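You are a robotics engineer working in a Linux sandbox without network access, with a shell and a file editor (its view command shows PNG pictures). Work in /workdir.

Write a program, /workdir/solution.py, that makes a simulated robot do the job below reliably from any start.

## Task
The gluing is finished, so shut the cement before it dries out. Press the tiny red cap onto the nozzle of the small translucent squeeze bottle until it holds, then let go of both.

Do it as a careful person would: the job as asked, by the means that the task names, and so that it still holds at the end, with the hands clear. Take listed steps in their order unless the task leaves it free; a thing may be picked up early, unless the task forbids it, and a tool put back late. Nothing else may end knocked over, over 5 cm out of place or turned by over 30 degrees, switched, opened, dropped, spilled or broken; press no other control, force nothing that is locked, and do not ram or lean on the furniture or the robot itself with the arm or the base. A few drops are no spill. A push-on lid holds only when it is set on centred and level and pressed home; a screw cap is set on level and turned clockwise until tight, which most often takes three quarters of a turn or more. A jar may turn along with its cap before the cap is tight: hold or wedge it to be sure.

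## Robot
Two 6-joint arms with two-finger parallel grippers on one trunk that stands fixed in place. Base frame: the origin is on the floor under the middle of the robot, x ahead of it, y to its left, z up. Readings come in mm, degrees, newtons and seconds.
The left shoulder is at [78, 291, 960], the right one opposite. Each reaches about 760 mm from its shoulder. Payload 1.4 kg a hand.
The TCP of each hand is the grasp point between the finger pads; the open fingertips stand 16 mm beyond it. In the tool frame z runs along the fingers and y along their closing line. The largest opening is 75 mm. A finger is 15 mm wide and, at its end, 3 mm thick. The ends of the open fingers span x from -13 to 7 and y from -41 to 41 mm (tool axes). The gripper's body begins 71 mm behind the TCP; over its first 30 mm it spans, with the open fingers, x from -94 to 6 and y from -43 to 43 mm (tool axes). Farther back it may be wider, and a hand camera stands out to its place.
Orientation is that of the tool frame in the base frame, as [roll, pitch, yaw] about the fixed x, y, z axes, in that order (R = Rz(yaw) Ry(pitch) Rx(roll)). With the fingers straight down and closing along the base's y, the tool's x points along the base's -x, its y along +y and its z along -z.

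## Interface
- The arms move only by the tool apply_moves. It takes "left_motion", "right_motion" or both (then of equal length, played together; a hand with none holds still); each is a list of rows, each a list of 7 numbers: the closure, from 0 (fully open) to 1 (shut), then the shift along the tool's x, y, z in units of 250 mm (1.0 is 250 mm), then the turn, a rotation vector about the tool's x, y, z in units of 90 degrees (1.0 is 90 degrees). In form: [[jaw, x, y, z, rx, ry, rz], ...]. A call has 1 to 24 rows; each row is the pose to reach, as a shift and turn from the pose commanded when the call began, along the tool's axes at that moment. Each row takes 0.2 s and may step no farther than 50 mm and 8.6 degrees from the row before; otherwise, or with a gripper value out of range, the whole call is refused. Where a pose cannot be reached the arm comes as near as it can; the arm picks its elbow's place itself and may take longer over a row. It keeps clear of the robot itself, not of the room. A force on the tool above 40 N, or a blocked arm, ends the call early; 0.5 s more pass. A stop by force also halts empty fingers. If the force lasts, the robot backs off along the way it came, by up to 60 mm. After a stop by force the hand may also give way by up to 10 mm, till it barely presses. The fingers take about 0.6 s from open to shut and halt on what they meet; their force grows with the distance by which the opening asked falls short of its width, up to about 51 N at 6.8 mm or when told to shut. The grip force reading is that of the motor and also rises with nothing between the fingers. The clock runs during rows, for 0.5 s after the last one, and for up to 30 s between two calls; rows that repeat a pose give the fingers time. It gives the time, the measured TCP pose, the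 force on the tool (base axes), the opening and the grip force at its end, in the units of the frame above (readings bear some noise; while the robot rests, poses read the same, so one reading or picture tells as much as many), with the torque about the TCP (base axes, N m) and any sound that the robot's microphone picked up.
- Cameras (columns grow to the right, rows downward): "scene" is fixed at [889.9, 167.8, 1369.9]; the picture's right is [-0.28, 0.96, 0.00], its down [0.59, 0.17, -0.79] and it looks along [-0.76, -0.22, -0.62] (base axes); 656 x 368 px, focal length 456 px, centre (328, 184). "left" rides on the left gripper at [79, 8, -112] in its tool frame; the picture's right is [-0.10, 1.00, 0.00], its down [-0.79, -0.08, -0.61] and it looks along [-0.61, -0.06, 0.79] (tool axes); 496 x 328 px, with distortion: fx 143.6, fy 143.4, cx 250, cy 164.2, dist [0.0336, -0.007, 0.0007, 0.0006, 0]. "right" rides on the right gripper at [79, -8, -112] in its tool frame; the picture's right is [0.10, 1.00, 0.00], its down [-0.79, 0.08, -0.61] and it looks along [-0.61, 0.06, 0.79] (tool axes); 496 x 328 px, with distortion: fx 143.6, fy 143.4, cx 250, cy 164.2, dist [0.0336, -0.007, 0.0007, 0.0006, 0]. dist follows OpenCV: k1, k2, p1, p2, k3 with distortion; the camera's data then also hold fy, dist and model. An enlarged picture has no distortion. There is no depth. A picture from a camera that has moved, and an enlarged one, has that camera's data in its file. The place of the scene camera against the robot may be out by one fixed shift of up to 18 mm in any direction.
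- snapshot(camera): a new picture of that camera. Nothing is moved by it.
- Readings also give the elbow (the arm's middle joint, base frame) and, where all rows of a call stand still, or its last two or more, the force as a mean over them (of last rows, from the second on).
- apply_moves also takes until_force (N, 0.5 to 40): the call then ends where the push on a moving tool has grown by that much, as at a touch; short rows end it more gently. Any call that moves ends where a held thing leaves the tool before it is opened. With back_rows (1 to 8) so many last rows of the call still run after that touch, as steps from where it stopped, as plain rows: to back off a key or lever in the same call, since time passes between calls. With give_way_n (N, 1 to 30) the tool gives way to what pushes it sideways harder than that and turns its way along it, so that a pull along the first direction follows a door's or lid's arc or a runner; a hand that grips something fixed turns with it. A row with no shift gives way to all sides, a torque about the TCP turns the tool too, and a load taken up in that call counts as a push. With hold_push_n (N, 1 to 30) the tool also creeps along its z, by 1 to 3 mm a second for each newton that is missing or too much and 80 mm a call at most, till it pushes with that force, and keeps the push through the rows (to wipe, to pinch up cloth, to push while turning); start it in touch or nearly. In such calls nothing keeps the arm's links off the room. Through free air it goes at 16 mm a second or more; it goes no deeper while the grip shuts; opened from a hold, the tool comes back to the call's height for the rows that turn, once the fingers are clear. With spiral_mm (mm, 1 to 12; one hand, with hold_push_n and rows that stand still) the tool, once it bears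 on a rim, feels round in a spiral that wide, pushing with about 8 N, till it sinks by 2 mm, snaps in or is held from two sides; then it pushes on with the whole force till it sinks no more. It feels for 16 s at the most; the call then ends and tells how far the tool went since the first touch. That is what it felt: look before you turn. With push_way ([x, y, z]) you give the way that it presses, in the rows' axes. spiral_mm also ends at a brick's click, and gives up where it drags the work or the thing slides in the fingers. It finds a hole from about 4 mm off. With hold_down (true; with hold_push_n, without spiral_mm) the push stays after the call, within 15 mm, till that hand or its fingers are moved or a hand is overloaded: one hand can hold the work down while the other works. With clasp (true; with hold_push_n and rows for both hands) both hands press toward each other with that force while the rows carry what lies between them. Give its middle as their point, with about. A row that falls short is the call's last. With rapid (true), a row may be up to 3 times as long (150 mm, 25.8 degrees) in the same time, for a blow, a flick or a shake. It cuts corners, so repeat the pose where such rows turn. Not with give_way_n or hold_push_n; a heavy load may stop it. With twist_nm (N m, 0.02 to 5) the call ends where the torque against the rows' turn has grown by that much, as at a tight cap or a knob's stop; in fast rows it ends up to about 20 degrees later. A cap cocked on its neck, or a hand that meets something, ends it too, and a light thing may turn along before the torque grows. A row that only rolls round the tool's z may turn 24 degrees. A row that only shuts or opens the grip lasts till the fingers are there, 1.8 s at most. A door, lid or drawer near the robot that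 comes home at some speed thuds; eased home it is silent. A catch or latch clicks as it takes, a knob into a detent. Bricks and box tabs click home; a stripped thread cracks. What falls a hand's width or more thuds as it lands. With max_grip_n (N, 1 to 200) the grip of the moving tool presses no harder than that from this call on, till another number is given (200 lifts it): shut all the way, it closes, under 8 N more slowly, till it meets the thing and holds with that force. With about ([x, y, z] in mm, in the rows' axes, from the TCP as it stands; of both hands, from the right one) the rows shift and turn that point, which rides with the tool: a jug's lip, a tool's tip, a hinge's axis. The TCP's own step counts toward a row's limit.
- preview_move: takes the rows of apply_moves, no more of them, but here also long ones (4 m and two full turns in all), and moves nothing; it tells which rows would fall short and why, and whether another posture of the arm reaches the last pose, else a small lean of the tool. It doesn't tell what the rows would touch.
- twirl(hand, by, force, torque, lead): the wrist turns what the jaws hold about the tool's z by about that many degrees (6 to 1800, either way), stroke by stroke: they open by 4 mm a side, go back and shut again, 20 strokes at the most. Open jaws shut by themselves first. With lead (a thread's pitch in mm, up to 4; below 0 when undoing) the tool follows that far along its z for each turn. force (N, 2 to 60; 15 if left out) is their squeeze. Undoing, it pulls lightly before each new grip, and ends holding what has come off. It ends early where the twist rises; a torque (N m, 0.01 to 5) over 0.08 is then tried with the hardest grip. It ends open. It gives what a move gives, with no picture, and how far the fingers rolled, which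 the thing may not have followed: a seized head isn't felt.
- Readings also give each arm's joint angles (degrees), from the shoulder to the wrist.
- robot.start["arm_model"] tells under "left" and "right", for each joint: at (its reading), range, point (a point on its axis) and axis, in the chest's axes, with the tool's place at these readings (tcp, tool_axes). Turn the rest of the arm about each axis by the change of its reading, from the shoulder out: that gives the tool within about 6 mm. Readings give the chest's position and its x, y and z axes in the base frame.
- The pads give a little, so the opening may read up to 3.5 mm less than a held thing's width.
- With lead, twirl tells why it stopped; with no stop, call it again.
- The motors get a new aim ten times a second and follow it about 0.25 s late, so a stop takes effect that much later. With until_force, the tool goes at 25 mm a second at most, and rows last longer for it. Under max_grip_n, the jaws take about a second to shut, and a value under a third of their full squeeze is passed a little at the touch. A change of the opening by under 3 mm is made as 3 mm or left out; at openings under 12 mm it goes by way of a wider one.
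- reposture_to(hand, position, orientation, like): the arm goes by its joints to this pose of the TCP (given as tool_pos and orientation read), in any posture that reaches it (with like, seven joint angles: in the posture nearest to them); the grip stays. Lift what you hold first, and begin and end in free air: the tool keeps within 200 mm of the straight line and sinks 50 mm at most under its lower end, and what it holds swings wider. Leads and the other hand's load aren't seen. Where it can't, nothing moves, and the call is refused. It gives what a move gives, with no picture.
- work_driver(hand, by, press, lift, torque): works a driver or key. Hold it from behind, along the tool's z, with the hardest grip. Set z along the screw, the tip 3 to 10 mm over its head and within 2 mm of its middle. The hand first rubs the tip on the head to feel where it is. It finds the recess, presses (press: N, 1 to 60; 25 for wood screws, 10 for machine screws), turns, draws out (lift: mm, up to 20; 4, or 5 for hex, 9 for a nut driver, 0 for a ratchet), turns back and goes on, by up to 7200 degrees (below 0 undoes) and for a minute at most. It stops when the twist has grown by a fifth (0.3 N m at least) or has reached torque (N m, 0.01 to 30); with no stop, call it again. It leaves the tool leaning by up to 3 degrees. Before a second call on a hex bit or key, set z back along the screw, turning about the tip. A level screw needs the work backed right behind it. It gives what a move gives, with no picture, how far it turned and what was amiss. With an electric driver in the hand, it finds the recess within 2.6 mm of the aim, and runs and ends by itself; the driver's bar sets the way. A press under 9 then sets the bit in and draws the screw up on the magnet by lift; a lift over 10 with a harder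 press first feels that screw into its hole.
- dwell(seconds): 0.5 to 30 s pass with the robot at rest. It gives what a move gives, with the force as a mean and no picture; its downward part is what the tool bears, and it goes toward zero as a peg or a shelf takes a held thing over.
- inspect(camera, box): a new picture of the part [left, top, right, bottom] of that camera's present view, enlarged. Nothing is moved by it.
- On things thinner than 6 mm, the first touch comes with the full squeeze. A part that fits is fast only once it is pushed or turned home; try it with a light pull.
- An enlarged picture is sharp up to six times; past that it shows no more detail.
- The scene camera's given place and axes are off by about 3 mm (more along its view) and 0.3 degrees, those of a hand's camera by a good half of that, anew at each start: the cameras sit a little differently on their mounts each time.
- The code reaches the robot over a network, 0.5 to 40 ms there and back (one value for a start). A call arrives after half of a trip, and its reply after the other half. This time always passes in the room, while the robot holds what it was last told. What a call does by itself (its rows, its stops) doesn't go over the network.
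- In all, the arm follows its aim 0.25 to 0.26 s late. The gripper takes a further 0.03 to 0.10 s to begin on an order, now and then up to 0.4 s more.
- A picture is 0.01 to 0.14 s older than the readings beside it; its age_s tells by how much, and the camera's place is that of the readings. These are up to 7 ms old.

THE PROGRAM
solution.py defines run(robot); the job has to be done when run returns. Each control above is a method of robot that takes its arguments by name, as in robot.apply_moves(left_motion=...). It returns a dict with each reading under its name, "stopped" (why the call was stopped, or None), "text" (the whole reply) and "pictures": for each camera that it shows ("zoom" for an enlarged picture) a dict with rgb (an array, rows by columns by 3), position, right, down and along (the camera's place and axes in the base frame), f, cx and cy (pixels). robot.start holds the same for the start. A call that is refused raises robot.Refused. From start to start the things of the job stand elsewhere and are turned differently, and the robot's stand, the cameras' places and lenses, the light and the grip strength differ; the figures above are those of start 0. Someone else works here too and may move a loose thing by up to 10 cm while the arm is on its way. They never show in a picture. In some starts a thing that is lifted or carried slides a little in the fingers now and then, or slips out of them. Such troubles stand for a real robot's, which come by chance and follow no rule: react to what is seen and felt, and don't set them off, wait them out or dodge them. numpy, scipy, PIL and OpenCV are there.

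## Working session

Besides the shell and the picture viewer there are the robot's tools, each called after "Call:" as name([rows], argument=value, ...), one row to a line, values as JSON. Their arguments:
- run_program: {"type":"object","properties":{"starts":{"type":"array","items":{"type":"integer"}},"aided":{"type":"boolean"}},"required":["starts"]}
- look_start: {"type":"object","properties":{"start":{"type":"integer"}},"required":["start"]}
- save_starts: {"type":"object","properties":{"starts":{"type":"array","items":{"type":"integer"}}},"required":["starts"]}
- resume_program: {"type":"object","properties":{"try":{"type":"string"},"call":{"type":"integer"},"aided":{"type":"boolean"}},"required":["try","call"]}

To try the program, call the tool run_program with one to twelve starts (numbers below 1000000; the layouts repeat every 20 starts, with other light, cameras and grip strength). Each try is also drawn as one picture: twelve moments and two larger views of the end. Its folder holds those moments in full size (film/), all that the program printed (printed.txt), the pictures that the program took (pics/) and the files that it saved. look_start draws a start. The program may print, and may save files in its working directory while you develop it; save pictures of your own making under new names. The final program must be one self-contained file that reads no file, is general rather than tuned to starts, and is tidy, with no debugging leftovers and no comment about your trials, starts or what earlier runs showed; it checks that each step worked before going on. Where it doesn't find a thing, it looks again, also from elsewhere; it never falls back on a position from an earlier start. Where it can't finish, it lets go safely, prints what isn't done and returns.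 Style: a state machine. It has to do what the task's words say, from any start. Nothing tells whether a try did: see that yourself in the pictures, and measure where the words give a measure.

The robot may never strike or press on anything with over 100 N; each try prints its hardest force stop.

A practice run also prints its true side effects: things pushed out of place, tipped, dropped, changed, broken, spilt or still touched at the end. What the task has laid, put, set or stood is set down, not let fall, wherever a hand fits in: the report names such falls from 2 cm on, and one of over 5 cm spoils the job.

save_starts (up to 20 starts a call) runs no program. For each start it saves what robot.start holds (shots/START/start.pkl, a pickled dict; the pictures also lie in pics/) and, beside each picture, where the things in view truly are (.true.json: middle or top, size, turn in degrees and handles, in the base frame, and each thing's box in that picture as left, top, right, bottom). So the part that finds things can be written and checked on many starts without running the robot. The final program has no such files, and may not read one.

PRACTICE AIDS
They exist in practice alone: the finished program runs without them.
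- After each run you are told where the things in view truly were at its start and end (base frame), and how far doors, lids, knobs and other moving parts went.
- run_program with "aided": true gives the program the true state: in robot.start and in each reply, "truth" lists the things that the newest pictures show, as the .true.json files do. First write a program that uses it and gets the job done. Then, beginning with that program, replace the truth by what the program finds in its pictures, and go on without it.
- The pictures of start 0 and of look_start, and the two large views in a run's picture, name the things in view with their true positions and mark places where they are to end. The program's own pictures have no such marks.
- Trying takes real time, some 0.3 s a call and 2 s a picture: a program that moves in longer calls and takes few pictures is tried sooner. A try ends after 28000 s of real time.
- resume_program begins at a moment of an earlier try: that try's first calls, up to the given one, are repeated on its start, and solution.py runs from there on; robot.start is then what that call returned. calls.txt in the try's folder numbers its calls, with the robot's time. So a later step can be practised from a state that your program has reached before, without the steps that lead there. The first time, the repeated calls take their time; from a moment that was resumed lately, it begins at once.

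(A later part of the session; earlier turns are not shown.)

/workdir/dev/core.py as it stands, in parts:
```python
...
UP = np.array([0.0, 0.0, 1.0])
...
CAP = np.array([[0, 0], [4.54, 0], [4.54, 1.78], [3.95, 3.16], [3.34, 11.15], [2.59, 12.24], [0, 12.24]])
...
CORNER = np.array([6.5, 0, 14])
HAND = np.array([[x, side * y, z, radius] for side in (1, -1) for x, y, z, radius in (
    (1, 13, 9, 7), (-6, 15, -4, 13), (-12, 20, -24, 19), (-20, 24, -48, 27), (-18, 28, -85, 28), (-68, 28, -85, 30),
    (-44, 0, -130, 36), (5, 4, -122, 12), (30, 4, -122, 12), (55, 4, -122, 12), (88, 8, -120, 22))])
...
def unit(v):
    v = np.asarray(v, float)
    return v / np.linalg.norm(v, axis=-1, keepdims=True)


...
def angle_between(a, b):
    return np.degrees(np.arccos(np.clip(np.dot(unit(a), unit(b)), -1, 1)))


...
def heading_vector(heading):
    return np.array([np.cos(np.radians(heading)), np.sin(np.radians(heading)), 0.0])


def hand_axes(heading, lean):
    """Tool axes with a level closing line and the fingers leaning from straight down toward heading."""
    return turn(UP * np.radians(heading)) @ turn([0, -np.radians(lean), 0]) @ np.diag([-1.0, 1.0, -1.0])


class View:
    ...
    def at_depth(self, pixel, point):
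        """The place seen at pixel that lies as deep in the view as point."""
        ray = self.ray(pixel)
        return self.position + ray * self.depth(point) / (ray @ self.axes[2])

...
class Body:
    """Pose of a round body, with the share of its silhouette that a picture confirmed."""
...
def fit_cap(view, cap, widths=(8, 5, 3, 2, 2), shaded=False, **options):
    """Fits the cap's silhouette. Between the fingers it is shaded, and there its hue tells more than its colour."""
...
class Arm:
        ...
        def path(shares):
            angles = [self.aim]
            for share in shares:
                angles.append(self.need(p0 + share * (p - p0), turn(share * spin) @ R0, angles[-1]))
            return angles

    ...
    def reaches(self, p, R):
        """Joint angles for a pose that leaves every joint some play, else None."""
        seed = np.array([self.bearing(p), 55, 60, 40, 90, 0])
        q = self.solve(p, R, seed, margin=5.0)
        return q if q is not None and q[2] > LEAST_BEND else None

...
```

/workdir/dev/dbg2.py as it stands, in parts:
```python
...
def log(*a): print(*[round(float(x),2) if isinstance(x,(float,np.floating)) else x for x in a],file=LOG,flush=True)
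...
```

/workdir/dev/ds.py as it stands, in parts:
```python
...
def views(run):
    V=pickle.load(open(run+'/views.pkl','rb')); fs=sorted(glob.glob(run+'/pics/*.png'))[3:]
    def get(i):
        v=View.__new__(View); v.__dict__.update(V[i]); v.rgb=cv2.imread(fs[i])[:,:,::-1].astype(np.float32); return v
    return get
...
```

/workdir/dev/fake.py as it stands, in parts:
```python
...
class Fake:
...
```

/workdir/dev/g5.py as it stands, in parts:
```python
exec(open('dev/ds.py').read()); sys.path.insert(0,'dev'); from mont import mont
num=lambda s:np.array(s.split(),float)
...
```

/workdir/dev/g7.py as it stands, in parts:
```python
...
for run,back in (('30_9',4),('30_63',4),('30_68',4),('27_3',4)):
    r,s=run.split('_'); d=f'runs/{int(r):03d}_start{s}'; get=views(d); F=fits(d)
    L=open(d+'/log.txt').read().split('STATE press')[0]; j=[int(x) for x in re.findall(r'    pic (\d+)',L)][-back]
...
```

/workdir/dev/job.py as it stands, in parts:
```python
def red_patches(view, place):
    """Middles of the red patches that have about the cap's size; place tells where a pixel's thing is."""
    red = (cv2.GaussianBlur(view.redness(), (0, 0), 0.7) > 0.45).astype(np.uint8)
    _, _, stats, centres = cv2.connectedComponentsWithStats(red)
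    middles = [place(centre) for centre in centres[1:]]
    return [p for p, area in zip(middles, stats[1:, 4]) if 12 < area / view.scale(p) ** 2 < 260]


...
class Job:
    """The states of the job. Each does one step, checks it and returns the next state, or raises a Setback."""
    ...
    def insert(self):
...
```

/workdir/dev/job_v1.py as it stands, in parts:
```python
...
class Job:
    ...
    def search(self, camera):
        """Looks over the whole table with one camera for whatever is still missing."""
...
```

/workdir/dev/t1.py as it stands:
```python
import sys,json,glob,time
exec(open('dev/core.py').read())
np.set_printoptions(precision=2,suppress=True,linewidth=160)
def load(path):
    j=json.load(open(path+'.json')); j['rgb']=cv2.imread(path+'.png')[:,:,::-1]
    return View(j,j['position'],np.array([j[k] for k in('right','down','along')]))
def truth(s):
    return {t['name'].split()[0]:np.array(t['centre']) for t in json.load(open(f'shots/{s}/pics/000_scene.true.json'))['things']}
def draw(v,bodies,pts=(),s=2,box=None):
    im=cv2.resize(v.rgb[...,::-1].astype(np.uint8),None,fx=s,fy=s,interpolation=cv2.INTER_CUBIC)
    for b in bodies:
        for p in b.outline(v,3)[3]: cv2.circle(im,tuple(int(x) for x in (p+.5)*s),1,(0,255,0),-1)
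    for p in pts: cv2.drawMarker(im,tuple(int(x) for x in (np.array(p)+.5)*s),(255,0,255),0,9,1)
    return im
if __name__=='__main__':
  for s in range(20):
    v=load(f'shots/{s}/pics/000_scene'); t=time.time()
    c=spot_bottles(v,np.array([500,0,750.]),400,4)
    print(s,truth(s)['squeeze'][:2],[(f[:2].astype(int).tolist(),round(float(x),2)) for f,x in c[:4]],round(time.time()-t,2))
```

Call:
run_program(starts=[80,81,82,83,84,85,86,87,88,89,90,91], aided=true)

```text
start 80: the program ran to its end; ended at 83 s after 55 calls; force stops 0; side effects: none; picture: runs/033_start80/film.png
truly, at the start (base frame, mm): squeeze bottle of plastic cement middle [337.0, 43.0, 791.0], turned 175.0 degrees; square yellow-rimmed tray middle [469.0, 346.0, 760.0], turned -42.0 degrees; red cap of the cement bottle middle [573.0, -49.0, 756.0], turned -45.0 degrees
truly, at the end (base frame, mm): squeeze bottle of plastic cement middle [338.0, 44.0, 791.0], turned 175.0 degrees; red cap of the cement bottle middle [338.0, 44.0, 834.0], turned -19.0 degrees; square yellow-rimmed tray middle [469.0, 346.0, 760.0], turned -42.0 degrees
The cap is on the bottle.

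start 81: the program ran to its end; ended at 81 s after 56 calls; force stops 0; side effects: none; picture: runs/033_start81/film.png
truly, at the start (base frame, mm): squeeze bottle of plastic cement middle [409.0, -22.0, 791.0], turned 127.0 degrees; red cap of the cement bottle middle [573.0, -49.0, 756.0], turned -45.0 degrees; square yellow-rimmed tray middle [469.0, 346.0, 760.0], turned -42.0 degrees
truly, at the end (base frame, mm): squeeze bottle of plastic cement middle [410.0, -22.0, 791.0], turned 127.0 degrees; square yellow-rimmed tray middle [469.0, 346.0, 760.0], turned -42.0 degrees; red cap of the cement bottle middle [410.0, -22.0, 834.0], turned -36.0 degrees
The cap is on the bottle.

start 82: the program ran to its end; ended at 85 s after 58 calls; force stops 0; side effects: none; picture: runs/033_start82/film.png
truly, at the start (base frame, mm): squeeze bottle of plastic cement middle [475.0, 2.0, 791.0], turned -86.0 degrees; red cap of the cement bottle middle [573.0, -49.0, 756.0], turned -45.0 degrees; square yellow-rimmed tray middle [469.0, 346.0, 760.0], turned -42.0 degrees
truly, at the end (base frame, mm): squeeze bottle of plastic cement middle [476.0, 2.0, 791.0], turned -86.0 degrees; square yellow-rimmed tray middle [469.0, 346.0, 760.0], turned -42.0 degrees; red cap of the cement bottle middle [476.0, 2.0, 834.0], turned -36.0 degrees
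truly, parts that move: thumb key of the lighter slides from 0 (shut) to 5 (open) mm: -0 at the start, -0 to -0 on the way, -0 at the end
The cap is on the bottle.

start 83: the program ran to its end; ended at 85 s after 55 calls; force stops 0; side effects: none; picture: runs/033_start83/film.png
truly, at the start (base frame, mm): squeeze bottle of plastic cement middle [556.0, 18.0, 791.0], turned 150.0 degrees; square yellow-rimmed tray middle [504.0, 381.0, 760.0], turned -42.0 degrees; red cap of the cement bottle middle [608.0, -14.0, 756.0], turned -45.0 degrees
truly, at the end (base frame, mm): squeeze bottle of plastic cement middle [558.0, 19.0, 791.0], turned 150.0 degrees; square yellow-rimmed tray middle [504.0, 381.0, 760.0], turned -42.0 degrees; red cap of the cement bottle middle [558.0, 19.0, 834.0], turned -88.0 degrees
The cap is on the bottle.

start 84: the program ran to its end; ended at 80 s after 57 calls; force stops 0; side effects: none; picture: runs/033_start84/film.png
truly, at the start (base frame, mm): squeeze bottle of plastic cement middle [342.0, 25.0, 791.0], turned -171.0 degrees; square yellow-rimmed tray middle [433.0, 381.0, 760.0], turned -42.0 degrees; plain-headed moulding middle [653.0, 125.0, 754.0], turned -20.0 degrees
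truly, at the end (base frame, mm): squeeze bottle of plastic cement middle [343.0, 26.0, 791.0], turned -171.0 degrees; square yellow-rimmed tray middle [433.0, 381.0, 760.0], turned -42.0 degrees; red cap of the cement bottle middle [343.0, 26.0, 834.0], turned -24.0 degrees
The cap is on the bottle.

start 85: the program ran to its end; ended at 81 s after 52 calls; force stops 0; side effects: none; picture: runs/033_start85/film.png
truly, at the start (base frame, mm): squeeze bottle of plastic cement middle [368.0, 53.0, 791.0], turned -22.0 degrees; square yellow-rimmed tray middle [469.0, 275.0, 760.0], turned -42.0 degrees
truly, at the end (base frame, mm): squeeze bottle of plastic cement middle [369.0, 53.0, 791.0], turned -22.0 degrees; red cap of the cement bottle middle [369.0, 53.0, 834.0], turned -15.0 degrees; square yellow-rimmed tray middle [469.0, 275.0, 760.0], turned -42.0 degrees; sponge middle [339.0, 622.0, 769.0]; mobile phone middle [612.0, 429.0, 754.0], turned 23.0 degrees
The cap is on the bottle.

start 86: the program ran to its end; ended at 79 s after 54 calls; force stops 0; side effects: none; picture: runs/033_start86/film.png
truly, at the start (base frame, mm): squeeze bottle of plastic cement middle [414.0, -19.0, 791.0], turned -83.0 degrees; square yellow-rimmed tray middle [433.0, 311.0, 760.0], turned -42.0 degrees; plain-headed moulding middle [653.0, 55.0, 754.0], turned -20.0 degrees
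truly, at the end (base frame, mm): squeeze bottle of plastic cement middle [414.0, -18.0, 791.0], turned -83.0 degrees; square yellow-rimmed tray middle [433.0, 311.0, 760.0], turned -42.0 degrees; red cap of the cement bottle middle [414.0, -18.0, 834.0], turned -35.0 degrees; sponge middle [304.0, 658.0, 769.0]; mobile phone middle [577.0, 464.0, 754.0], turned 23.0 degrees
truly, parts that move: thumb key of the lighter slides from 0 (shut) to 5 (open) mm: -0 at the start, -0 to -0 on the way, -0 at the end
The cap is on the bottle.

start 87: the program ran to its end; ended at 84 s after 56 calls; force stops 0; side effects: none; picture: runs/033_start87/film.png
truly, at the start (base frame, mm): squeeze bottle of plastic cement middle [419.0, 18.0, 791.0], turned 110.0 degrees; red cap of the cement bottle middle [573.0, 21.0, 756.0], turned -45.0 degrees; square yellow-rimmed tray middle [469.0, 416.0, 760.0], turned -42.0 degrees
truly, at the end (base frame, mm): squeeze bottle of plastic cement middle [420.0, 18.0, 791.0], turned 110.0 degrees; square yellow-rimmed tray middle [469.0, 416.0, 760.0], turned -42.0 degrees; red cap of the cement bottle middle [420.0, 18.0, 834.0], turned -39.0 degrees
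The cap is on the bottle.

start 88: the program ran to its end; ended at 113 s after 75 calls; force stops 0; side effects: none; picture: runs/033_start88/film.png
truly, at the start (base frame, mm): squeeze bottle of plastic cement middle [639.0, 30.0, 791.0], turned 175.0 degrees; square yellow-rimmed tray middle [539.0, 346.0, 760.0], turned -42.0 degrees
truly, at the end (base frame, mm): squeeze bottle of plastic cement middle [640.0, 30.0, 791.0], turned 175.0 degrees; square yellow-rimmed tray middle [539.0, 346.0, 760.0], turned -42.0 degrees
The cap is on the bottle.

start 89: the program ran to its end; ended at 94 s after 58 calls; force stops 0; side effects: none; picture: runs/033_start89/film.png
truly, at the start (base frame, mm): squeeze bottle of plastic cement middle [613.0, 101.0, 791.0], turned 117.0 degrees; square yellow-rimmed tray middle [504.0, 310.0, 760.0], turned -42.0 degrees; red cap of the cement bottle middle [608.0, -85.0, 756.0], turned -45.0 degrees
truly, at the end (base frame, mm): squeeze bottle of plastic cement middle [613.0, 101.0, 791.0], turned 117.0 degrees; square yellow-rimmed tray middle [504.0, 310.0, 760.0], turned -42.0 degrees; red cap of the cement bottle middle [613.0, 101.0, 834.0], turned -36.0 degrees; sponge middle [375.0, 658.0, 769.0]
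The cap is on the bottle.

start 90: the program ran to its end; ended at 87 s after 56 calls; force stops 0; side effects: none; picture: runs/033_start90/film.png
truly, at the start (base frame, mm): squeeze bottle of plastic cement middle [363.0, 30.0, 791.0], turned -114.0 degrees; square yellow-rimmed tray middle [504.0, 310.0, 760.0], turned -42.0 degrees; red cap of the cement bottle middle [608.0, -85.0, 756.0], turned -45.0 degrees
truly, at the end (base frame, mm): squeeze bottle of plastic cement middle [363.0, 31.0, 791.0], turned -114.0 degrees; red cap of the cement bottle middle [363.0, 31.0, 834.0], turned -20.0 degrees; square yellow-rimmed tray middle [504.0, 310.0, 760.0], turned -42.0 degrees; sponge middle [375.0, 658.0, 769.0]
The cap is on the bottle.

start 91: the program ran to its end; ended at 84 s after 53 calls; force stops 0; side effects: none; picture: runs/033_start91/film.png
truly, at the start (base frame, mm): squeeze bottle of plastic cement middle [384.0, -9.0, 791.0], turned 61.0 degrees; red cap of the cement bottle middle [537.0, -85.0, 756.0], turned -45.0 degrees; square yellow-rimmed tray middle [433.0, 311.0, 760.0], turned -42.0 degrees
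truly, at the end (base frame, mm): squeeze bottle of plastic cement middle [385.0, -8.0, 791.0], turned 61.0 degrees; square yellow-rimmed tray middle [433.0, 311.0, 760.0], turned -42.0 degrees; red cap of the cement bottle middle [385.0, -8.0, 834.0], turned -33.0 degrees; sponge middle [304.0, 658.0, 769.0]; mobile phone middle [577.0, 464.0, 754.0], turned 23.0 degrees
truly, parts that move: thumb key of the lighter slides from 0 (shut) to 5 (open) mm: -0 at the start, -0 to -0 on the way, -0 at the end
The cap is on the bottle.
```

Call:
run_program(starts=[92,93,94,95,96,97,98,99,109,113,117,118], aided=true)

```text
start 92: the program ran to its end; ended at 88 s after 61 calls; force stops 0; side effects: none; picture: runs/034_start92/film.png
truly, at the start (base frame, mm): squeeze bottle of plastic cement middle [466.0, 8.0, 791.0], turned 62.0 degrees; red cap of the cement bottle middle [573.0, -120.0, 756.0], turned -45.0 degrees; square yellow-rimmed tray middle [469.0, 275.0, 760.0], turned -42.0 degrees
truly, at the end (base frame, mm): squeeze bottle of plastic cement middle [467.0, 8.0, 791.0], turned 62.0 degrees; square yellow-rimmed tray middle [469.0, 275.0, 760.0], turned -42.0 degrees; red cap of the cement bottle middle [467.0, 8.0, 834.0], turned -26.0 degrees; sponge middle [339.0, 622.0, 769.0]; mobile phone middle [612.0, 429.0, 754.0], turned 23.0 degrees
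The cap is on the bottle.

start 93: the program ran to its end; ended at 89 s after 59 calls; force stops 0; side effects: none; picture: runs/034_start93/film.png
truly, at the start (base frame, mm): squeeze bottle of plastic cement middle [513.0, -103.0, 791.0], turned -153.0 degrees; square yellow-rimmed tray middle [469.0, 275.0, 760.0], turned -42.0 degrees; red cap of the cement bottle middle [573.0, -120.0, 756.0], turned -45.0 degrees
truly, at the end (base frame, mm): squeeze bottle of plastic cement middle [513.0, -103.0, 791.0], turned -153.0 degrees; square yellow-rimmed tray middle [469.0, 275.0, 760.0], turned -42.0 degrees; red cap of the cement bottle middle [513.0, -103.0, 834.0], turned -30.0 degrees; sponge middle [339.0, 622.0, 769.0]; mobile phone middle [612.0, 429.0, 754.0], turned 23.0 degrees
The cap is on the bottle.

start 94: the program ran to its end; ended at 83 s after 59 calls; force stops 0; side effects: none; picture: runs/034_start94/film.png
truly, at the start (base frame, mm): squeeze bottle of plastic cement middle [512.0, -7.0, 791.0], turned -169.0 degrees; square yellow-rimmed tray middle [433.0, 311.0, 760.0], turned -42.0 degrees
truly, at the end (base frame, mm): squeeze bottle of plastic cement middle [513.0, -6.0, 791.0], turned -169.0 degrees; square yellow-rimmed tray middle [433.0, 311.0, 760.0], turned -42.0 degrees; red cap of the cement bottle middle [513.0, -6.0, 834.0], turned -42.0 degrees; sponge middle [304.0, 658.0, 769.0]; mobile phone middle [577.0, 464.0, 754.0], turned 23.0 degrees
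The cap is on the bottle.

start 95: the program ran to its end; ended at 83 s after 55 calls; force stops 0; side effects: none; picture: runs/034_start95/film.png
truly, at the start (base frame, mm): squeeze bottle of plastic cement middle [530.0, -102.0, 791.0], turned 80.0 degrees; square yellow-rimmed tray middle [504.0, 310.0, 760.0], turned -42.0 degrees
truly, at the end (base frame, mm): squeeze bottle of plastic cement middle [532.0, -101.0, 791.0], turned 80.0 degrees; square yellow-rimmed tray middle [504.0, 310.0, 760.0], turned -42.0 degrees; red cap of the cement bottle middle [532.0, -101.0, 834.0], turned -54.0 degrees; sponge middle [375.0, 658.0, 769.0]
The cap is on the bottle.

start 96: the program ran to its end; ended at 90 s after 64 calls; force stops 0; side effects: none; picture: runs/034_start96/film.png
truly, at the start (base frame, mm): squeeze bottle of plastic cement middle [523.0, -14.0, 791.0], turned 145.0 degrees; red cap of the cement bottle middle [537.0, -85.0, 756.0], turned -45.0 degrees; square yellow-rimmed tray middle [433.0, 311.0, 760.0], turned -42.0 degrees
truly, at the end (base frame, mm): squeeze bottle of plastic cement middle [524.0, -14.0, 791.0], turned 145.0 degrees; square yellow-rimmed tray middle [433.0, 311.0, 760.0], turned -42.0 degrees; red cap of the cement bottle middle [524.0, -14.0, 834.0], turned -46.0 degrees; sponge middle [304.0, 658.0, 769.0]; mobile phone middle [577.0, 464.0, 754.0], turned 23.0 degrees
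The cap is on the bottle.

start 97: the program ran to its end; ended at 88 s after 61 calls; force stops 0; side effects: none; picture: runs/034_start97/film.png
truly, at the start (base frame, mm): squeeze bottle of plastic cement middle [423.0, 38.0, 791.0], turned -136.0 degrees; square yellow-rimmed tray middle [469.0, 417.0, 760.0], turned -42.0 degrees
truly, at the end (base frame, mm): squeeze bottle of plastic cement middle [424.0, 39.0, 791.0], turned -136.0 degrees; square yellow-rimmed tray middle [469.0, 417.0, 760.0], turned -42.0 degrees; red cap of the cement bottle middle [424.0, 39.0, 834.0], turned -39.0 degrees
The cap is on the bottle.

start 98: the program ran to its end; ended at 78 s after 51 calls; force stops 0; side effects: none; picture: runs/034_start98/film.png
truly, at the start (base frame, mm): squeeze bottle of plastic cement middle [320.0, 127.0, 791.0], turned -2.0 degrees; square yellow-rimmed tray middle [433.0, 381.0, 760.0], turned -42.0 degrees
truly, at the end (base frame, mm): squeeze bottle of plastic cement middle [320.0, 128.0, 791.0], turned -2.0 degrees; red cap of the cement bottle middle [320.0, 128.0, 834.0], turned -17.0 degrees; square yellow-rimmed tray middle [433.0, 381.0, 760.0], turned -42.0 degrees
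The cap is on the bottle.

start 99: the program ran to its end; ended at 80 s after 57 calls; force stops 0; side effects: none; picture: runs/034_start99/film.png
truly, at the start (base frame, mm): squeeze bottle of plastic cement middle [435.0, -76.0, 791.0], turned -91.0 degrees; red cap of the cement bottle middle [573.0, -120.0, 756.0], turned -45.0 degrees; square yellow-rimmed tray middle [469.0, 275.0, 760.0], turned -42.0 degrees
truly, at the end (base frame, mm): squeeze bottle of plastic cement middle [435.0, -75.0, 791.0], turned -91.0 degrees; square yellow-rimmed tray middle [469.0, 275.0, 760.0], turned -42.0 degrees; red cap of the cement bottle middle [435.0, -75.0, 834.0], turned -35.0 degrees; mobile phone middle [612.0, 429.0, 754.0], turned 23.0 degrees
The cap is on the bottle.

start 109: the program ran to its end; ended at 107 s after 63 calls; force stops 0; side effects: none; picture: runs/034_start109/film.png
truly, at the start (base frame, mm): squeeze bottle of plastic cement middle [613.0, 101.0, 791.0], turned 117.0 degrees; square yellow-rimmed tray middle [504.0, 310.0, 760.0], turned -42.0 degrees
truly, at the end (base frame, mm): squeeze bottle of plastic cement middle [613.0, 101.0, 791.0], turned 117.0 degrees; square yellow-rimmed tray middle [504.0, 310.0, 760.0], turned -42.0 degrees; red cap of the cement bottle middle [613.0, 101.0, 834.0], turned -32.0 degrees; sponge middle [375.0, 658.0, 769.0]
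truly, parts that move: thumb key of the lighter slides from 0 (shut) to 5 (open) mm: -0 at the start, -0 to -0 on the way, -0 at the end
The cap is on the bottle.

start 113: the program ran to its end; ended at 85 s after 57 calls; force stops 0; side effects: none; picture: runs/034_start113/film.png
truly, at the start (base frame, mm): squeeze bottle of plastic cement middle [513.0, -103.0, 791.0], turned -153.0 degrees; red cap of the cement bottle middle [573.0, -120.0, 756.0], turned -45.0 degrees; square yellow-rimmed tray middle [469.0, 275.0, 760.0], turned -42.0 degrees
truly, at the end (base frame, mm): squeeze bottle of plastic cement middle [514.0, -103.0, 791.0], turned -154.0 degrees; square yellow-rimmed tray middle [469.0, 275.0, 760.0], turned -42.0 degrees; red cap of the cement bottle middle [514.0, -103.0, 834.0], turned -31.0 degrees; sponge middle [339.0, 622.0, 769.0]; mobile phone middle [612.0, 429.0, 754.0], turned 23.0 degrees
The cap is on the bottle.

start 117: the program ran to its end; ended at 102 s after 69 calls; force stops 0; side effects: none; picture: runs/034_start117/film.png
truly, at the start (base frame, mm): squeeze bottle of plastic cement middle [423.0, 38.0, 791.0], turned -136.0 degrees; red cap of the cement bottle middle [573.0, 21.0, 756.0], turned -45.0 degrees; square yellow-rimmed tray middle [469.0, 417.0, 760.0], turned -42.0 degrees
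truly, at the end (base frame, mm): squeeze bottle of plastic cement middle [423.0, 39.0, 791.0], turned -136.0 degrees; square yellow-rimmed tray middle [469.0, 417.0, 760.0], turned -42.0 degrees; red cap of the cement bottle middle [423.0, 39.0, 834.0], turned -34.0 degrees
The cap is on the bottle.

start 118: the program ran to its end; ended at 72 s after 50 calls; force stops 0; side effects: none; picture: runs/034_start118/film.png
truly, at the start (base frame, mm): squeeze bottle of plastic cement middle [320.0, 127.0, 791.0], turned -2.0 degrees; square yellow-rimmed tray middle [433.0, 381.0, 760.0], turned -42.0 degrees; red cap of the cement bottle middle [537.0, -14.0, 756.0], turned -45.0 degrees
truly, at the end (base frame, mm): squeeze bottle of plastic cement middle [320.0, 128.0, 791.0], turned -2.0 degrees; red cap of the cement bottle middle [320.0, 128.0, 834.0], turned -23.0 degrees; square yellow-rimmed tray middle [433.0, 381.0, 760.0], turned -42.0 degrees
The cap is on the bottle.
```

```bash
cd /workdir; cat > dev/stat.py <<'E'
import glob,re,sys,numpy as np
np.set_printoptions(precision=1,suppress=True)
num=lambda s:np.array(s.replace(',',' ').split(),float)
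for f in sorted(sum([glob.glob(f'runs/{int(a):03d}_*/log.txt') for a in sys.argv[1:]],[]),key=lambda f:(f[:8],int(f.split('start')[1].split('/')[0]))):
    T=open(f).read(); L=T.split('\n'); G=lambda p:[l for l in L if l.startswith(p)]
    H=np.array([num(l[6:].split(']')[0]) for l in G('hold')]); 
    if not len(H): print(f,'no hold'); continue
    slide=max([np.linalg.norm(h) for h in np.diff(H,axis=0)]+[0]); rot=max(float(re.search(r'\] ([\d.]+) \[',l).group(1)) for l in G('hold')[1:] or G('hold'))
    red=re.findall(r'red\[(.*?)\]t(\d+)',T); squ=re.findall(r'squ\[(.*?)\]t(\d+)',T)
    m=lambda p,k=None:min([float(l.split('m=')[1]) if k is None else float(l.split()[k]) for l in G(p)] or [9])
    print(f.split('/')[1].replace('start',''),'l',G('plan')[-1][6:].split()[3][:2],f"g{len(G('grasp'))} a{len(G('align'))} i{len(G('insert'))}",(G('press') or ['x -'])[-1].split()[1]+'N',f'slide {slide:.1f} {rot:.0f}',
      'hold',m('hold'),'side',m('   side'),'trk',m('   track',1),'ins',num(G('insert')[-1][8:-1]) if G('insert') else '', 'end',red[-1][0].split(',')[2] if red else '','t'+red[-1][1] if red else '','bt',max([int(t) for _,t in squ]+[0]),'v',*[l.split()[1] for l in G('verify')],*[l[8:30] for l in G('SETBACK')])
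E
python3 dev/stat.py 33 34 | sed 's/  */ /g;s/\[ /[/g'
```

```text
033_80 l 34 g4 a2 i1 7N slide 0.2 1 hold 0.65 side 0.76 trk 0.65 ins [0.1 0.4 -4.2] end 834.0 t0 bt 0 v 0.04
033_81 l 34 g2 a4 i1 7N slide 0.9 4 hold 0.52 side 0.66 trk 0.69 ins [0.3 0.1 -4. ] end 834.0 t0 bt 1 v 0.82
033_82 l 34 g3 a3 i1 10N slide 0.4 2 hold 0.6 side 0.73 trk 0.64 ins [-0.2 0.2 -4.3] end 834.0 t0 bt 1 v 0.65
033_83 l 52 g3 a2 i1 7N slide 0.1 1 hold 0.67 side 0.64 trk 0.55 ins [0.5 0. -4.2] end 834.0 t0 bt 0 v 0.43
033_84 l 34 g4 a2 i1 7N slide 0.2 1 hold 0.56 side 0.61 trk 0.69 ins [0.1 -0.1 -4.5] end 834.0 t0 bt 0 v 0.8
033_85 l 34 g2 a2 i1 10N slide 0.2 1 hold 0.62 side 0.75 trk 0.65 ins [-0.2 -0.1 -4.2] end 834.0 t0 bt 0 v 0.37
033_86 l 34 g2 a2 i1 7N slide 0.2 1 hold 0.67 side 0.7 trk 0.65 ins [-0.1 0.2 -4. ] end 834.0 t0 bt 1 v 0.32
033_87 l 34 g3 a2 i1 7N slide 0.5 3 hold 0.68 side 0.54 trk 0.66 ins [-0. -0.1 -4.2] end 834.0 t0 bt 0 v 0.43
033_88 l 52 g2 a6 i1 10N slide 0.2 2 hold 0.53 side 0.65 trk 0.5 ins [0.2 -0.3 -4. ] end 834.0 t0 bt 1 v 0.75
033_89 l 46 g5 a2 i1 7N slide 1.5 4 hold 0.58 side 0.85 trk 0.52 ins [-0.1 0.4 -4.2] end 834.0 t0 bt 0 v 0.62
033_90 l 34 g4 a2 i1 10N slide 0.2 1 hold 0.49 side 0.69 trk 0.61 ins [-0. 0.5 -4.4] end 834.0 t0 bt 3 v 0.74
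033_91 l 34 g2 a2 i1 10N slide 0.2 2 hold 0.63 side 0.76 trk 0.57 ins [-0. 0.1 -4.2] end 834.0 t0 bt 1 v 0.62
034_92 l 34 g2 a5 i1 10N slide 0.2 1 hold 0.62 side 0.83 trk 0.61 ins [0.7 -0. -4.3] end 834.0 t0 bt 1 v 0.42
034_93 l 22 g4 a3 i1 7N slide 0.2 1 hold 0.75 side 0.81 trk 0.61 ins [0.3 -0.1 -4.2] end 834.0 t0 bt 0 v 0.2
034_94 l 34 g2 a4 i1 10N slide 1.0 1 hold 0.64 side 0.87 trk 0.69 ins [-0.2 0.2 -4.2] end 834.0 t0 bt 2 v 0.66
034_95 l 34 g2 a3 i1 10N slide 0.2 1 hold 0.54 side 0.71 trk 0.62 ins [-0.1 0.2 -4.1] end 834.0 t0 bt 1 v 0.61
034_96 l 38 g7 a3 i1 7N slide 0.4 3 hold 0.67 side 0.98 trk 0.64 ins [0.1 0.2 -3.9] end 834.0 t0 bt 1 v 0.48
034_97 l 34 g3 a4 i1 7N slide 0.1 1 hold 0.68 side 0.55 trk 0.66 ins [-0.2 0.3 -4.2] end 834.0 t0 bt 0 v 0.52
034_98 l 34 g2 a2 i1 10N slide 1.0 3 hold 0.61 side 0.79 trk 0.65 ins [0.3 -0.1 -4.2] end 834.0 t0 bt 1 v 0.5
034_99 l 34 g4 a2 i1 7N slide 0.1 1 hold 0.66 side 0.55 trk 0.59 ins [0.5 0.3 -4.2] end 834.0 t0 bt 1 v 0.34
034_109 l 46 g7 a2 i1 10N slide 0.3 1 hold 0.58 side 0.56 trk 0.54 ins [-0.3 -0.2 -4.1] end 834.0 t0 bt 1 v 0.65
034_113 l 22 g3 a3 i1 7N slide 0.6 2 hold 0.75 side 0.67 trk 0.6 ins [0.2 0.4 -4.1] end 834.0 t0 bt 0 v 0.76
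034_117 l 34 g7 a3 i1 10N slide 0.1 2 hold 0.6 side 0.63 trk 0.66 ins [0.1 0.4 -4.3] end 834.0 t0 bt 1 v 0.62
034_118 l 34 g2 a2 i1 7N slide 0.1 1 hold 0.66 side 0.7 trk 0.62 ins [0. -0.3 -4.2] end 834.0 t0 bt 0 v 0.51
```

Call:
run_program(starts=[200,201,202,203,204,205,206,207,208,209,210,212])

```text
start 200: the program ran to its end; ended at 84 s after 57 calls; force stops 0; side effects: none; picture: runs/035_start200/film.png
truly, at the start (base frame, mm): squeeze bottle of plastic cement middle [337.0, 43.0, 791.0], turned 175.0 degrees; square yellow-rimmed tray middle [469.0, 346.0, 760.0], turned -42.0 degrees; red cap of the cement bottle middle [573.0, -49.0, 756.0], turned -45.0 degrees
truly, at the end (base frame, mm): squeeze bottle of plastic cement middle [340.0, 45.0, 791.0], turned 175.0 degrees; red cap of the cement bottle middle [340.0, 45.0, 834.0], turned -20.0 degrees; square yellow-rimmed tray middle [469.0, 346.0, 760.0], turned -42.0 degrees
The cap is on the bottle.

start 201: the program ran to its end; ended at 88 s after 61 calls; force stops 0; side effects: none; picture: runs/035_start201/film.png
truly, at the start (base frame, mm): squeeze bottle of plastic cement middle [409.0, -22.0, 791.0], turned 127.0 degrees; square yellow-rimmed tray middle [469.0, 346.0, 760.0], turned -42.0 degrees; red cap of the cement bottle middle [573.0, -49.0, 756.0], turned -45.0 degrees
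truly, at the end (base frame, mm): squeeze bottle of plastic cement middle [410.0, -21.0, 791.0], turned 126.0 degrees; square yellow-rimmed tray middle [469.0, 346.0, 760.0], turned -42.0 degrees; red cap of the cement bottle middle [410.0, -21.0, 834.0], turned -33.0 degrees
The cap is on the bottle.

start 202: the program ran to its end; ended at 77 s after 53 calls; force stops 0; side effects: none; picture: runs/035_start202/film.png
truly, at the start (base frame, mm): squeeze bottle of plastic cement middle [475.0, 1.0, 791.0], turned -86.0 degrees; square yellow-rimmed tray middle [469.0, 346.0, 760.0], turned -42.0 degrees
truly, at the end (base frame, mm): squeeze bottle of plastic cement middle [475.0, 1.0, 791.0], turned -86.0 degrees; square yellow-rimmed tray middle [469.0, 346.0, 760.0], turned -42.0 degrees; red cap of the cement bottle middle [475.0, 1.0, 834.0], turned -34.0 degrees
truly, parts that move: thumb key of the lighter slides from 0 (shut) to 5 (open) mm: -0 at the start, -0 to -0 on the way, -0 at the end
The cap is on the bottle.

start 203: the program ran to its end; ended at 95 s after 61 calls; force stops 0; side effects: none; picture: runs/035_start203/film.png
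truly, at the start (base frame, mm): squeeze bottle of plastic cement middle [556.0, 19.0, 791.0], turned 150.0 degrees; red cap of the cement bottle middle [608.0, -14.0, 756.0], turned -45.0 degrees
truly, at the end (base frame, mm): squeeze bottle of plastic cement middle [557.0, 19.0, 791.0], turned 151.0 degrees; square yellow-rimmed tray middle [504.0, 381.0, 760.0], turned -42.0 degrees; red cap of the cement bottle middle [557.0, 19.0, 834.0], turned -88.0 degrees
The cap is on the bottle.

start 204: the program ran to its end; ended at 81 s after 52 calls; force stops 0; side effects: none; picture: runs/035_start204/film.png
truly, at the start (base frame, mm): squeeze bottle of plastic cement middle [342.0, 25.0, 791.0], turned -171.0 degrees; square yellow-rimmed tray middle [433.0, 381.0, 760.0], turned -42.0 degrees; red cap of the cement bottle middle [537.0, -14.0, 756.0], turned -45.0 degrees
truly, at the end (base frame, mm): squeeze bottle of plastic cement middle [343.0, 26.0, 791.0], turned -171.0 degrees; square yellow-rimmed tray middle [433.0, 381.0, 760.0], turned -42.0 degrees; red cap of the cement bottle middle [343.0, 26.0, 834.0], turned -26.0 degrees
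The cap is on the bottle.

start 205: the program ran to its end; ended at 76 s after 52 calls; force stops 0; side effects: none; picture: runs/035_start205/film.png
truly, at the start (base frame, mm): squeeze bottle of plastic cement middle [368.0, 53.0, 791.0], turned -22.0 degrees; square yellow-rimmed tray middle [469.0, 275.0, 760.0], turned -42.0 degrees
truly, at the end (base frame, mm): squeeze bottle of plastic cement middle [369.0, 53.0, 791.0], turned -22.0 degrees; red cap of the cement bottle middle [369.0, 53.0, 834.0], turned -16.0 degrees; square yellow-rimmed tray middle [469.0, 275.0, 760.0], turned -42.0 degrees; sponge middle [339.0, 622.0, 769.0]; mobile phone middle [612.0, 429.0, 754.0], turned 23.0 degrees
The cap is on the bottle.

start 206: the program ran to its end; ended at 91 s after 65 calls; force stops 0; side effects: none; picture: runs/035_start206/film.png
truly, at the start (base frame, mm): squeeze bottle of plastic cement middle [414.0, -19.0, 791.0], turned -83.0 degrees; red cap of the cement bottle middle [537.0, -85.0, 756.0], turned -45.0 degrees; square yellow-rimmed tray middle [433.0, 310.0, 760.0], turned -42.0 degrees
truly, at the end (base frame, mm): squeeze bottle of plastic cement middle [414.0, -19.0, 791.0], turned -83.0 degrees; square yellow-rimmed tray middle [433.0, 310.0, 760.0], turned -42.0 degrees; red cap of the cement bottle middle [414.0, -19.0, 834.0], turned -30.0 degrees; sponge middle [304.0, 658.0, 769.0]; mobile phone middle [577.0, 464.0, 754.0], turned 23.0 degrees
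The cap is on the bottle.

start 207: the program ran to its end; ended at 82 s after 58 calls; force stops 0; side effects: none; picture: runs/035_start207/film.png
truly, at the start (base frame, mm): squeeze bottle of plastic cement middle [419.0, 18.0, 791.0], turned 110.0 degrees; red cap of the cement bottle middle [573.0, 21.0, 756.0], turned -45.0 degrees; square yellow-rimmed tray middle [469.0, 416.0, 760.0], turned -42.0 degrees
truly, at the end (base frame, mm): squeeze bottle of plastic cement middle [420.0, 18.0, 791.0], turned 110.0 degrees; square yellow-rimmed tray middle [469.0, 416.0, 760.0], turned -42.0 degrees; red cap of the cement bottle middle [420.0, 18.0, 834.0], turned -40.0 degrees
The cap is on the bottle.

start 208: the program ran to its end; ended at 100 s after 68 calls; force stops 0; side effects: none; picture: runs/035_start208/film.png
truly, at the start (base frame, mm): squeeze bottle of plastic cement middle [639.0, 30.0, 791.0], turned 175.0 degrees; square yellow-rimmed tray middle [539.0, 346.0, 760.0], turned -42.0 degrees
truly, at the end (base frame, mm): squeeze bottle of plastic cement middle [641.0, 30.0, 791.0], turned 175.0 degrees; square yellow-rimmed tray middle [539.0, 346.0, 760.0], turned -42.0 degrees
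The cap is on the bottle.

start 209: the program ran to its end; ended at 105 s after 63 calls; force stops 0; side effects: none; picture: runs/035_start209/film.png
truly, at the start (base frame, mm): squeeze bottle of plastic cement middle [613.0, 101.0, 791.0], turned 117.0 degrees; square yellow-rimmed tray middle [504.0, 311.0, 760.0], turned -42.0 degrees; red cap of the cement bottle middle [608.0, -85.0, 756.0], turned -45.0 degrees
truly, at the end (base frame, mm): squeeze bottle of plastic cement middle [614.0, 101.0, 791.0], turned 117.0 degrees; square yellow-rimmed tray middle [504.0, 311.0, 760.0], turned -42.0 degrees; red cap of the cement bottle middle [614.0, 101.0, 834.0], turned -31.0 degrees; sponge middle [375.0, 658.0, 769.0]
The cap is on the bottle.

start 210: the program ran to its end; ended at 87 s after 56 calls; force stops 0; side effects: none; picture: runs/035_start210/film.png
truly, at the start (base frame, mm): squeeze bottle of plastic cement middle [363.0, 30.0, 791.0], turned -114.0 degrees; square yellow-rimmed tray middle [504.0, 310.0, 760.0], turned -42.0 degrees; red cap of the cement bottle middle [608.0, -85.0, 756.0], turned -45.0 degrees
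truly, at the end (base frame, mm): squeeze bottle of plastic cement middle [363.0, 31.0, 791.0], turned -114.0 degrees; red cap of the cement bottle middle [363.0, 31.0, 834.0], turned -18.0 degrees; square yellow-rimmed tray middle [504.0, 310.0, 760.0], turned -42.0 degrees; sponge middle [375.0, 658.0, 769.0]
The cap is on the bottle.

start 212: the program ran to its end; ended at 88 s after 61 calls; force stops 0; side effects: none; picture: runs/035_start212/film.png
truly, at the start (base frame, mm): squeeze bottle of plastic cement middle [466.0, 8.0, 791.0], turned 62.0 degrees; sponge middle [339.0, 622.0, 769.0]; lid middle [548.0, 654.0, 996.0], turned -45.0 degrees; square yellow-rimmed tray middle [469.0, 275.0, 760.0], turned -42.0 degrees; red cap of the cement bottle middle [573.0, -120.0, 756.0], turned -45.0 degrees; drinking bottle middle [548.0, 654.0, 879.0], turned -45.0 degrees; empty clear cup middle [473.0, 729.0, 800.0], turned -45.0 degrees; cap of the light blue marker pen middle [626.0, 584.0, 857.0], turned -45.0 degrees; mobile phone middle [612.0, 429.0, 754.0], turned 23.0 degrees; light blue marker pen middle [626.0, 584.0, 810.0], turned -45.0 degrees; cap of the black marker pen middle [663.0, 582.0, 857.0], turned -45.0 degrees; lid middle [693.0, 487.0, 866.0], turned -35.0 degrees; navy pen basket middle [643.0, 580.0, 800.0], turned -45.0 degrees
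truly, at the end (base frame, mm): squeeze bottle of plastic cement middle [467.0, 8.0, 791.0], turned 62.0 degrees; square yellow-rimmed tray middle [469.0, 275.0, 760.0], turned -42.0 degrees; red cap of the cement bottle middle [467.0, 8.0, 834.0], turned -26.0 degrees; sponge middle [339.0, 622.0, 769.0]; mobile phone middle [612.0, 429.0, 754.0], turned 23.0 degrees
The cap is on the bottle.
```

```bash
cd /workdir; cp dev/job.py dev/job_v2.py; cp dev/core.py dev/core_v2.py; cat > dev/g8.py <<'E'
exec(open('dev/t1.py').read().split("if __name__")[0]); exec(open('dev/job.py').read()); sys.path.insert(0,'dev'); from fake import Fake
job=Job(Fake(3)); arm=job.arms[0]; print(arm.limits.T, arm.points[0])
sw=list(range(0,181,15))
for lean in (-34,-28,-15,0,20,35,46,52):
    row=[]
    for s in sw:
        ok=[]
        for r in range(200,720,20):
            R=hand_axes(20+s,lean); p=arm.points[0]*[1,1,0]+r*heading_vector(20)+UP*752-R@CORNER
            if arm.reaches(p,R) is not None and arm.reaches(p+30*UP,R) is not None: ok.append(r)
        row.append(f'{min(ok)//10}-{max(ok)//10}' if ok else '  -  ')
    print(f'{lean:4d}',*row)
print('    ',*[f'{s:5d}' for s in sw])
for lean in (-40,-36,-32,-28,52,55):
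    R=hand_axes(0,lean); p=-R@CORNER; print(lean,((p+HAND[:,:3]@R.T)[:,2]-HAND[:,3]).round(0)[:11], [(p+R@np.array(x))[2].round(1) for x in ([-3.2,0,16.4],[-22,0,1],[-94,0,-71],[-94,0,-101],[104,0,-124])])
E
python3 dev/g8.py
```

```text
[[-148.  -88.    2.  -88.    2. -118.]
 [ 173.  118.  175.   88.  178.  118.]] [  60.32 -299.98  919.  ]
 -34 20-28 20-30 20-30 20-34 20-38 20-42 20-46 20-50 20-60 20-30   -     -     -  
 -28 20-32 20-32 20-34 20-36 20-40 20-44 20-48 20-54 20-58 20-28   -     -     -  
 -15 20-40 20-40 20-40 20-42 20-46 20-48 20-50 20-52 20-56 20-22   -     -     -  
   0 20-46 20-46 20-48 20-48 20-50 20-50 20-52 20-52 20-38   -     -     -     -  
  20 20-56 20-56 20-56 20-54 20-54 20-52 20-52 20-50   -     -     -     -     -  
  35 24-62 24-62 22-60 20-60 20-56 20-54 20-50   -     -     -     -     -     -  
  46 28-66 28-66 26-64 20-62 20-58 20-54 34-50   -     -     -     -     -     -  
  52 30-70 30-68 28-66 22-64 20-60 22-54 44-48   -     -     -     -     -     -  
         0    15    30    45    60    75    90   105   120   135   150   165   180
-40 [ -7.  -7.  -2.   3.  32.  -2.  42.  91. 107. 123. 133.] [np.float64(-8.1), np.float64(-8.4), np.float64(0.5), np.float64(23.5), np.float64(168.4)]
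-36 [ -6.  -6.   1.   8.  38.   6.  51.  97. 112. 127. 134.] [np.float64(-7.6), np.float64(-6.2), np.float64(9.7), np.float64(34.0), np.float64(169.0)]
-32 [ -6.  -4.   3.  12.  43.  14.  59. 103. 116. 129. 135.] [np.float64(-7.2), np.float64(-4.1), np.float64(18.8), np.float64(44.3), np.float64(168.7)]
-28 [ -5.  -3.   6.  15.  48.  22.  67. 107. 119. 131. 135.] [np.float64(-6.7), np.float64(-1.9), np.float64(27.9), np.float64(54.4), np.float64(167.6)]
52 [ 0.  8. 19. 32. 52. 90. 92. 73. 53. 34. -4.] [np.float64(6.2), np.float64(30.5), np.float64(131.5), np.float64(150.0), np.float64(8.1)]
55 [  0.   8.  18.  30.  49.  88.  88.  67.  47.  26. -12.] [np.float64(6.6), np.float64(30.8), np.float64(131.1), np.float64(148.3), np.float64(-0.7)]
```

```bash
cd /workdir; cat > dev/g9.py <<'E'
exec(open('dev/ds.py').read()); exec(open('dev/job.py').read())
RESTING=[UP]+[-unit(heading_vector(h)+0.128*UP) for h in range(0,360,30)]
for d in sys.argv[1:]:
    r,s=d.split('_'); d=f'runs/{int(r):03d}_start{s}'; get=views(d); L=open(d+'/log.txt').read().split('\n'); seen=set(); red=''
    for l in L:
        m=re.search(r'red(\[.*?\]t\d+)',l)
        if m: red=m.group(1)
        if l.startswith('    pic'): pic=int(l.split()[1])
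        if l.startswith('   cap') and pic not in seen and len(seen)<14:
            v=get(pic); foot=np.array(re.findall(r'\[(.*?)\]',l)[0].split(),float)
            if tuple(v.position.round()) in seen: continue
            seen|={pic,tuple(v.position.round())}
            ms=red_patches(v,lambda px:v.at_depth(px,foot)); mid=min(ms,key=lambda p:np.linalg.norm(p-foot)); t=time.time()
            F=[fit_cap(v,Body(CAP,mid-a*6.1,a),range_sd=20,tilt_sd=0.07) for a in RESTING]
            f=lambda c:f"{c.match:.2f}/h{np.degrees(np.arctan2(-c.axis[1],-c.axis[0])):.0f}/t{angle_between(c.axis,UP):.0f}"
            print(d[5:],pic,l.split()[1],red.replace('.0',''),'| up',f(F[0]),'|',*[f(c) for c in sorted(F[1:],key=lambda c:-c.match)[:4]],f'{time.time()-t:.1f}s')
E
python3 dev/g9.py 27_19 27_9 33_80 33_83; cat runs/027_start19/pics/$(ls runs/027_start19/pics | grep json | grep -v true | sed -n 10p) | head -c 600
```

```text
027_start19 6 right [573, -120, 756]t0 | up 1.00/h150/t4 | 0.68/h-178/t93 0.59/h-8/t98 0.57/h17/t102 0.46/h-14/t103 0.2s
027_start19 8 right [573, -120, 756]t0 | up 1.00/h141/t4 | 0.96/h-159/t93 0.85/h-163/t95 0.60/h5/t98 0.59/h32/t96 0.1s
027_start19 12 right [573, -120, 756]t0 | up 1.00/h142/t4 | 0.74/h-161/t83 0.62/h-163/t92 0.56/h31/t99 0.54/h7/t100 0.2s
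027_start19 13 right [573, -120, 756]t0 | up 1.00/h129/t4 | 0.45/h-156/t90 0.42/h9/t104 0.42/h31/t104 0.40/h-163/t91 0.2s
027_start19 14 right [573, -120, 756]t0 | up 0.98/h119/t3 | 0.35/h10/t109 0.30/h30/t101 0.28/h-152/t94 0.26/h-167/t96 0.2s
027_start19 20 scene [421, -218, 754]t96 | up 0.24/h-94/t4 | 0.95/h74/t100 0.94/h77/t97 0.51/h-65/t103 0.43/h-115/t91 0.2s
027_start19 27 right [421, -218, 754]t96 | up 0.18/h-21/t2 | 0.92/h77/t102 0.91/h76/t100 0.40/h-119/t97 0.36/h-95/t95 0.2s
027_start9 3 scene  | up 1.00/h-132/t0 | 0.39/h0/t98 0.38/h-16/t96 0.28/h180/t107 0.24/h-153/t110 0.2s
027_start9 5 left [608, -85, 756]t0 | up 1.00/h-142/t3 | 0.69/h142/t95 0.60/h-29/t98 0.57/h-52/t100 0.51/h132/t97 0.1s
027_start9 8 left [608, -85, 756]t0 | up 1.00/h-110/t4 | 0.49/h-23/t110 0.42/h146/t93 0.41/h-27/t101 0.41/h-47/t102 0.2s
027_start9 9 left [608, -85, 756]t0 | up 0.99/h-75/t6 | 0.31/h-29/t102 0.28/h151/t95 0.28/h-46/t106 0.23/h132/t95 0.2s
027_start9 10 left [608, -85, 756]t0 | up 0.99/h-69/t7 | 0.25/h-32/t100 0.21/h-149/t103 0.18/h-47/t100 0.15/h150/t97 0.2s
027_start9 11 left [608, -85, 756]t0 | up 0.99/h-69/t7 | 0.23/h-31/t100 0.22/h-149/t103 0.16/h-47/t99 0.16/h-90/t95 0.2s
027_start9 12 left [608, -85, 756]t0 | up 0.99/h-69/t7 | 0.23/h-32/t99 0.18/h-47/t101 0.17/h150/t98 0.07/h120/t97 0.2s
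033_start80 3 scene [573, -49, 756]t0 | up 1.00/h-121/t0 | 1.00/h19/t121 0.43/h9/t96 0.25/h154/t101 0.25/h-153/t105 0.2s
033_start80 5 right [573, -49, 756]t0 | up 1.00/h-71/t2 | 0.93/h-147/t91 0.86/h-142/t92 0.63/h24/t97 0.61/h51/t99 0.1s
033_start80 8 right [573, -49, 756]t0 | up 1.00/h-46/t2 | 0.77/h-148/t84 0.67/h-143/t93 0.57/h23/t98 0.56/h48/t100 0.1s
033_start80 9 right [573, -49, 756]t0 | up 1.00/h-40/t2 | 0.49/h42/t107 0.46/h18/t106 0.42/h-149/t87 0.34/h37/t101 0.2s
033_start80 10 right [573, -49, 756]t0 | up 1.00/h-26/t3 | 0.40/h-148/t89 0.35/h42/t106 0.33/h19/t106 0.23/h-161/t96 0.2s
033_start80 11 right [573, -49, 756]t0 | up 0.95/h-39/t2 | 0.39/h-147/t91 0.38/h42/t108 0.34/h19/t109 0.23/h33/t102 0.2s
033_start80 12 right [573, -49, 756]t0 | up 0.93/h-36/t2 | 0.38/h-149/t92 0.36/h41/t106 0.31/h18/t104 0.25/h33/t102 0.2s
033_start83 3 scene [608, -14, 756]t0 | up 1.00/h52/t0 | 1.00/h59/t107 1.00/h59/t107 1.00/h60/t106 0.30/h-122/t101 0.2s
033_start83 5 right [608, -14, 756]t0 | up 1.00/h-174/t3 | 0.85/h-114/t92 0.60/h57/t97 0.60/h82/t98 0.48/h-102/t97 0.1s
033_start83 8 right [608, -14, 756]t0 | up 1.00/h-179/t3 | 0.43/h86/t101 0.41/h67/t103 0.36/h-110/t96 0.33/h-96/t97 0.1s
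033_start83 9 right [608, -14, 756]t0 | up 1.00/h-176/t3 | 0.38/h70/t107 0.34/h86/t103 0.26/h-92/t96 0.25/h-109/t95 0.2s
033_start83 10 right [608, -14, 756]t0 | up 0.98/h135/t4 | 0.34/h73/t103 0.27/h87/t101 0.15/h-91/t98 0.14/h121/t94 0.2s
033_start83 11 right [608, -14, 756]t0 | up 0.94/h131/t4 | 0.36/h72/t105 0.30/h86/t100 0.16/h-90/t99 0.14/h-0/t99 0.2s
033_start83 26 left [558, 19, 834]t0 | up 1.00/h8/t3 | 0.33/h-79/t105 0.31/h-58/t102 0.31/h117/t94 0.26/h103/t96 0.2s
{"position": [225.1, -152.6, 988.0], "right": [-0.7573, 0.6524, -0.0297], "down": [0.3341, 0.4261, 0.8407], "along": [0.5612, 0.6267, -0.5407], "f": 1142.6, "cx": 1014.6, "cy": 459.2, "age_s": 0.032}
```

```bash
cd /workdir; cat > solution.py <<'E'
def run(robot):
    print(list(robot.snapshot(camera='left').keys()))
    r=robot.inspect(camera='scene',box=[0,0,100,60]); print(len(r.keys()), r['stopped'], r['text'][:120].replace('\n','|'))
    print([k for k in robot.start if k not in r])
E
```

```text
(no output)
```

Call:
run_program(starts=[0], aided=true)

```text
start 0: the program ran to its end; ended at 0 s after 2 calls; force stops 0; side effects: none; picture: runs/036_start0/film.png
truly, at the start (base frame, mm): squeeze bottle of plastic cement middle [337.0, 43.0, 791.0], turned 175.0 degrees; square yellow-rimmed tray middle [469.0, 346.0, 760.0], turned -42.0 degrees; red cap of the cement bottle middle [573.0, -49.0, 756.0], turned -45.0 degrees
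truly, at the end (base frame, mm): squeeze bottle of plastic cement middle [337.0, 43.0, 791.0], turned 175.0 degrees; square yellow-rimmed tray middle [469.0, 346.0, 760.0], turned -42.0 degrees; red cap of the cement bottle middle [573.0, -49.0, 756.0], turned -45.0 degrees
['stopped', 'text', 'taken', 'truth', 'pictures']
5 None 6.13 times; it has an f, cx and cy of its own
['time', 'left_tool_pos', 'left_orientation', 'left_contact_force', 'left_wrist_torque', 'left_finger_gap', 'left_gripper_force', 'left_joint angles', 'left_elbow', 'right_tool_pos', 'right_orientation', 'right_contact_force', 'right_wrist_torque', 'right_finger_gap', 'right_gripper_force', 'right_joint angles', 'right_elbow', 'chest position', 'chest axes', 'arm_model']
```

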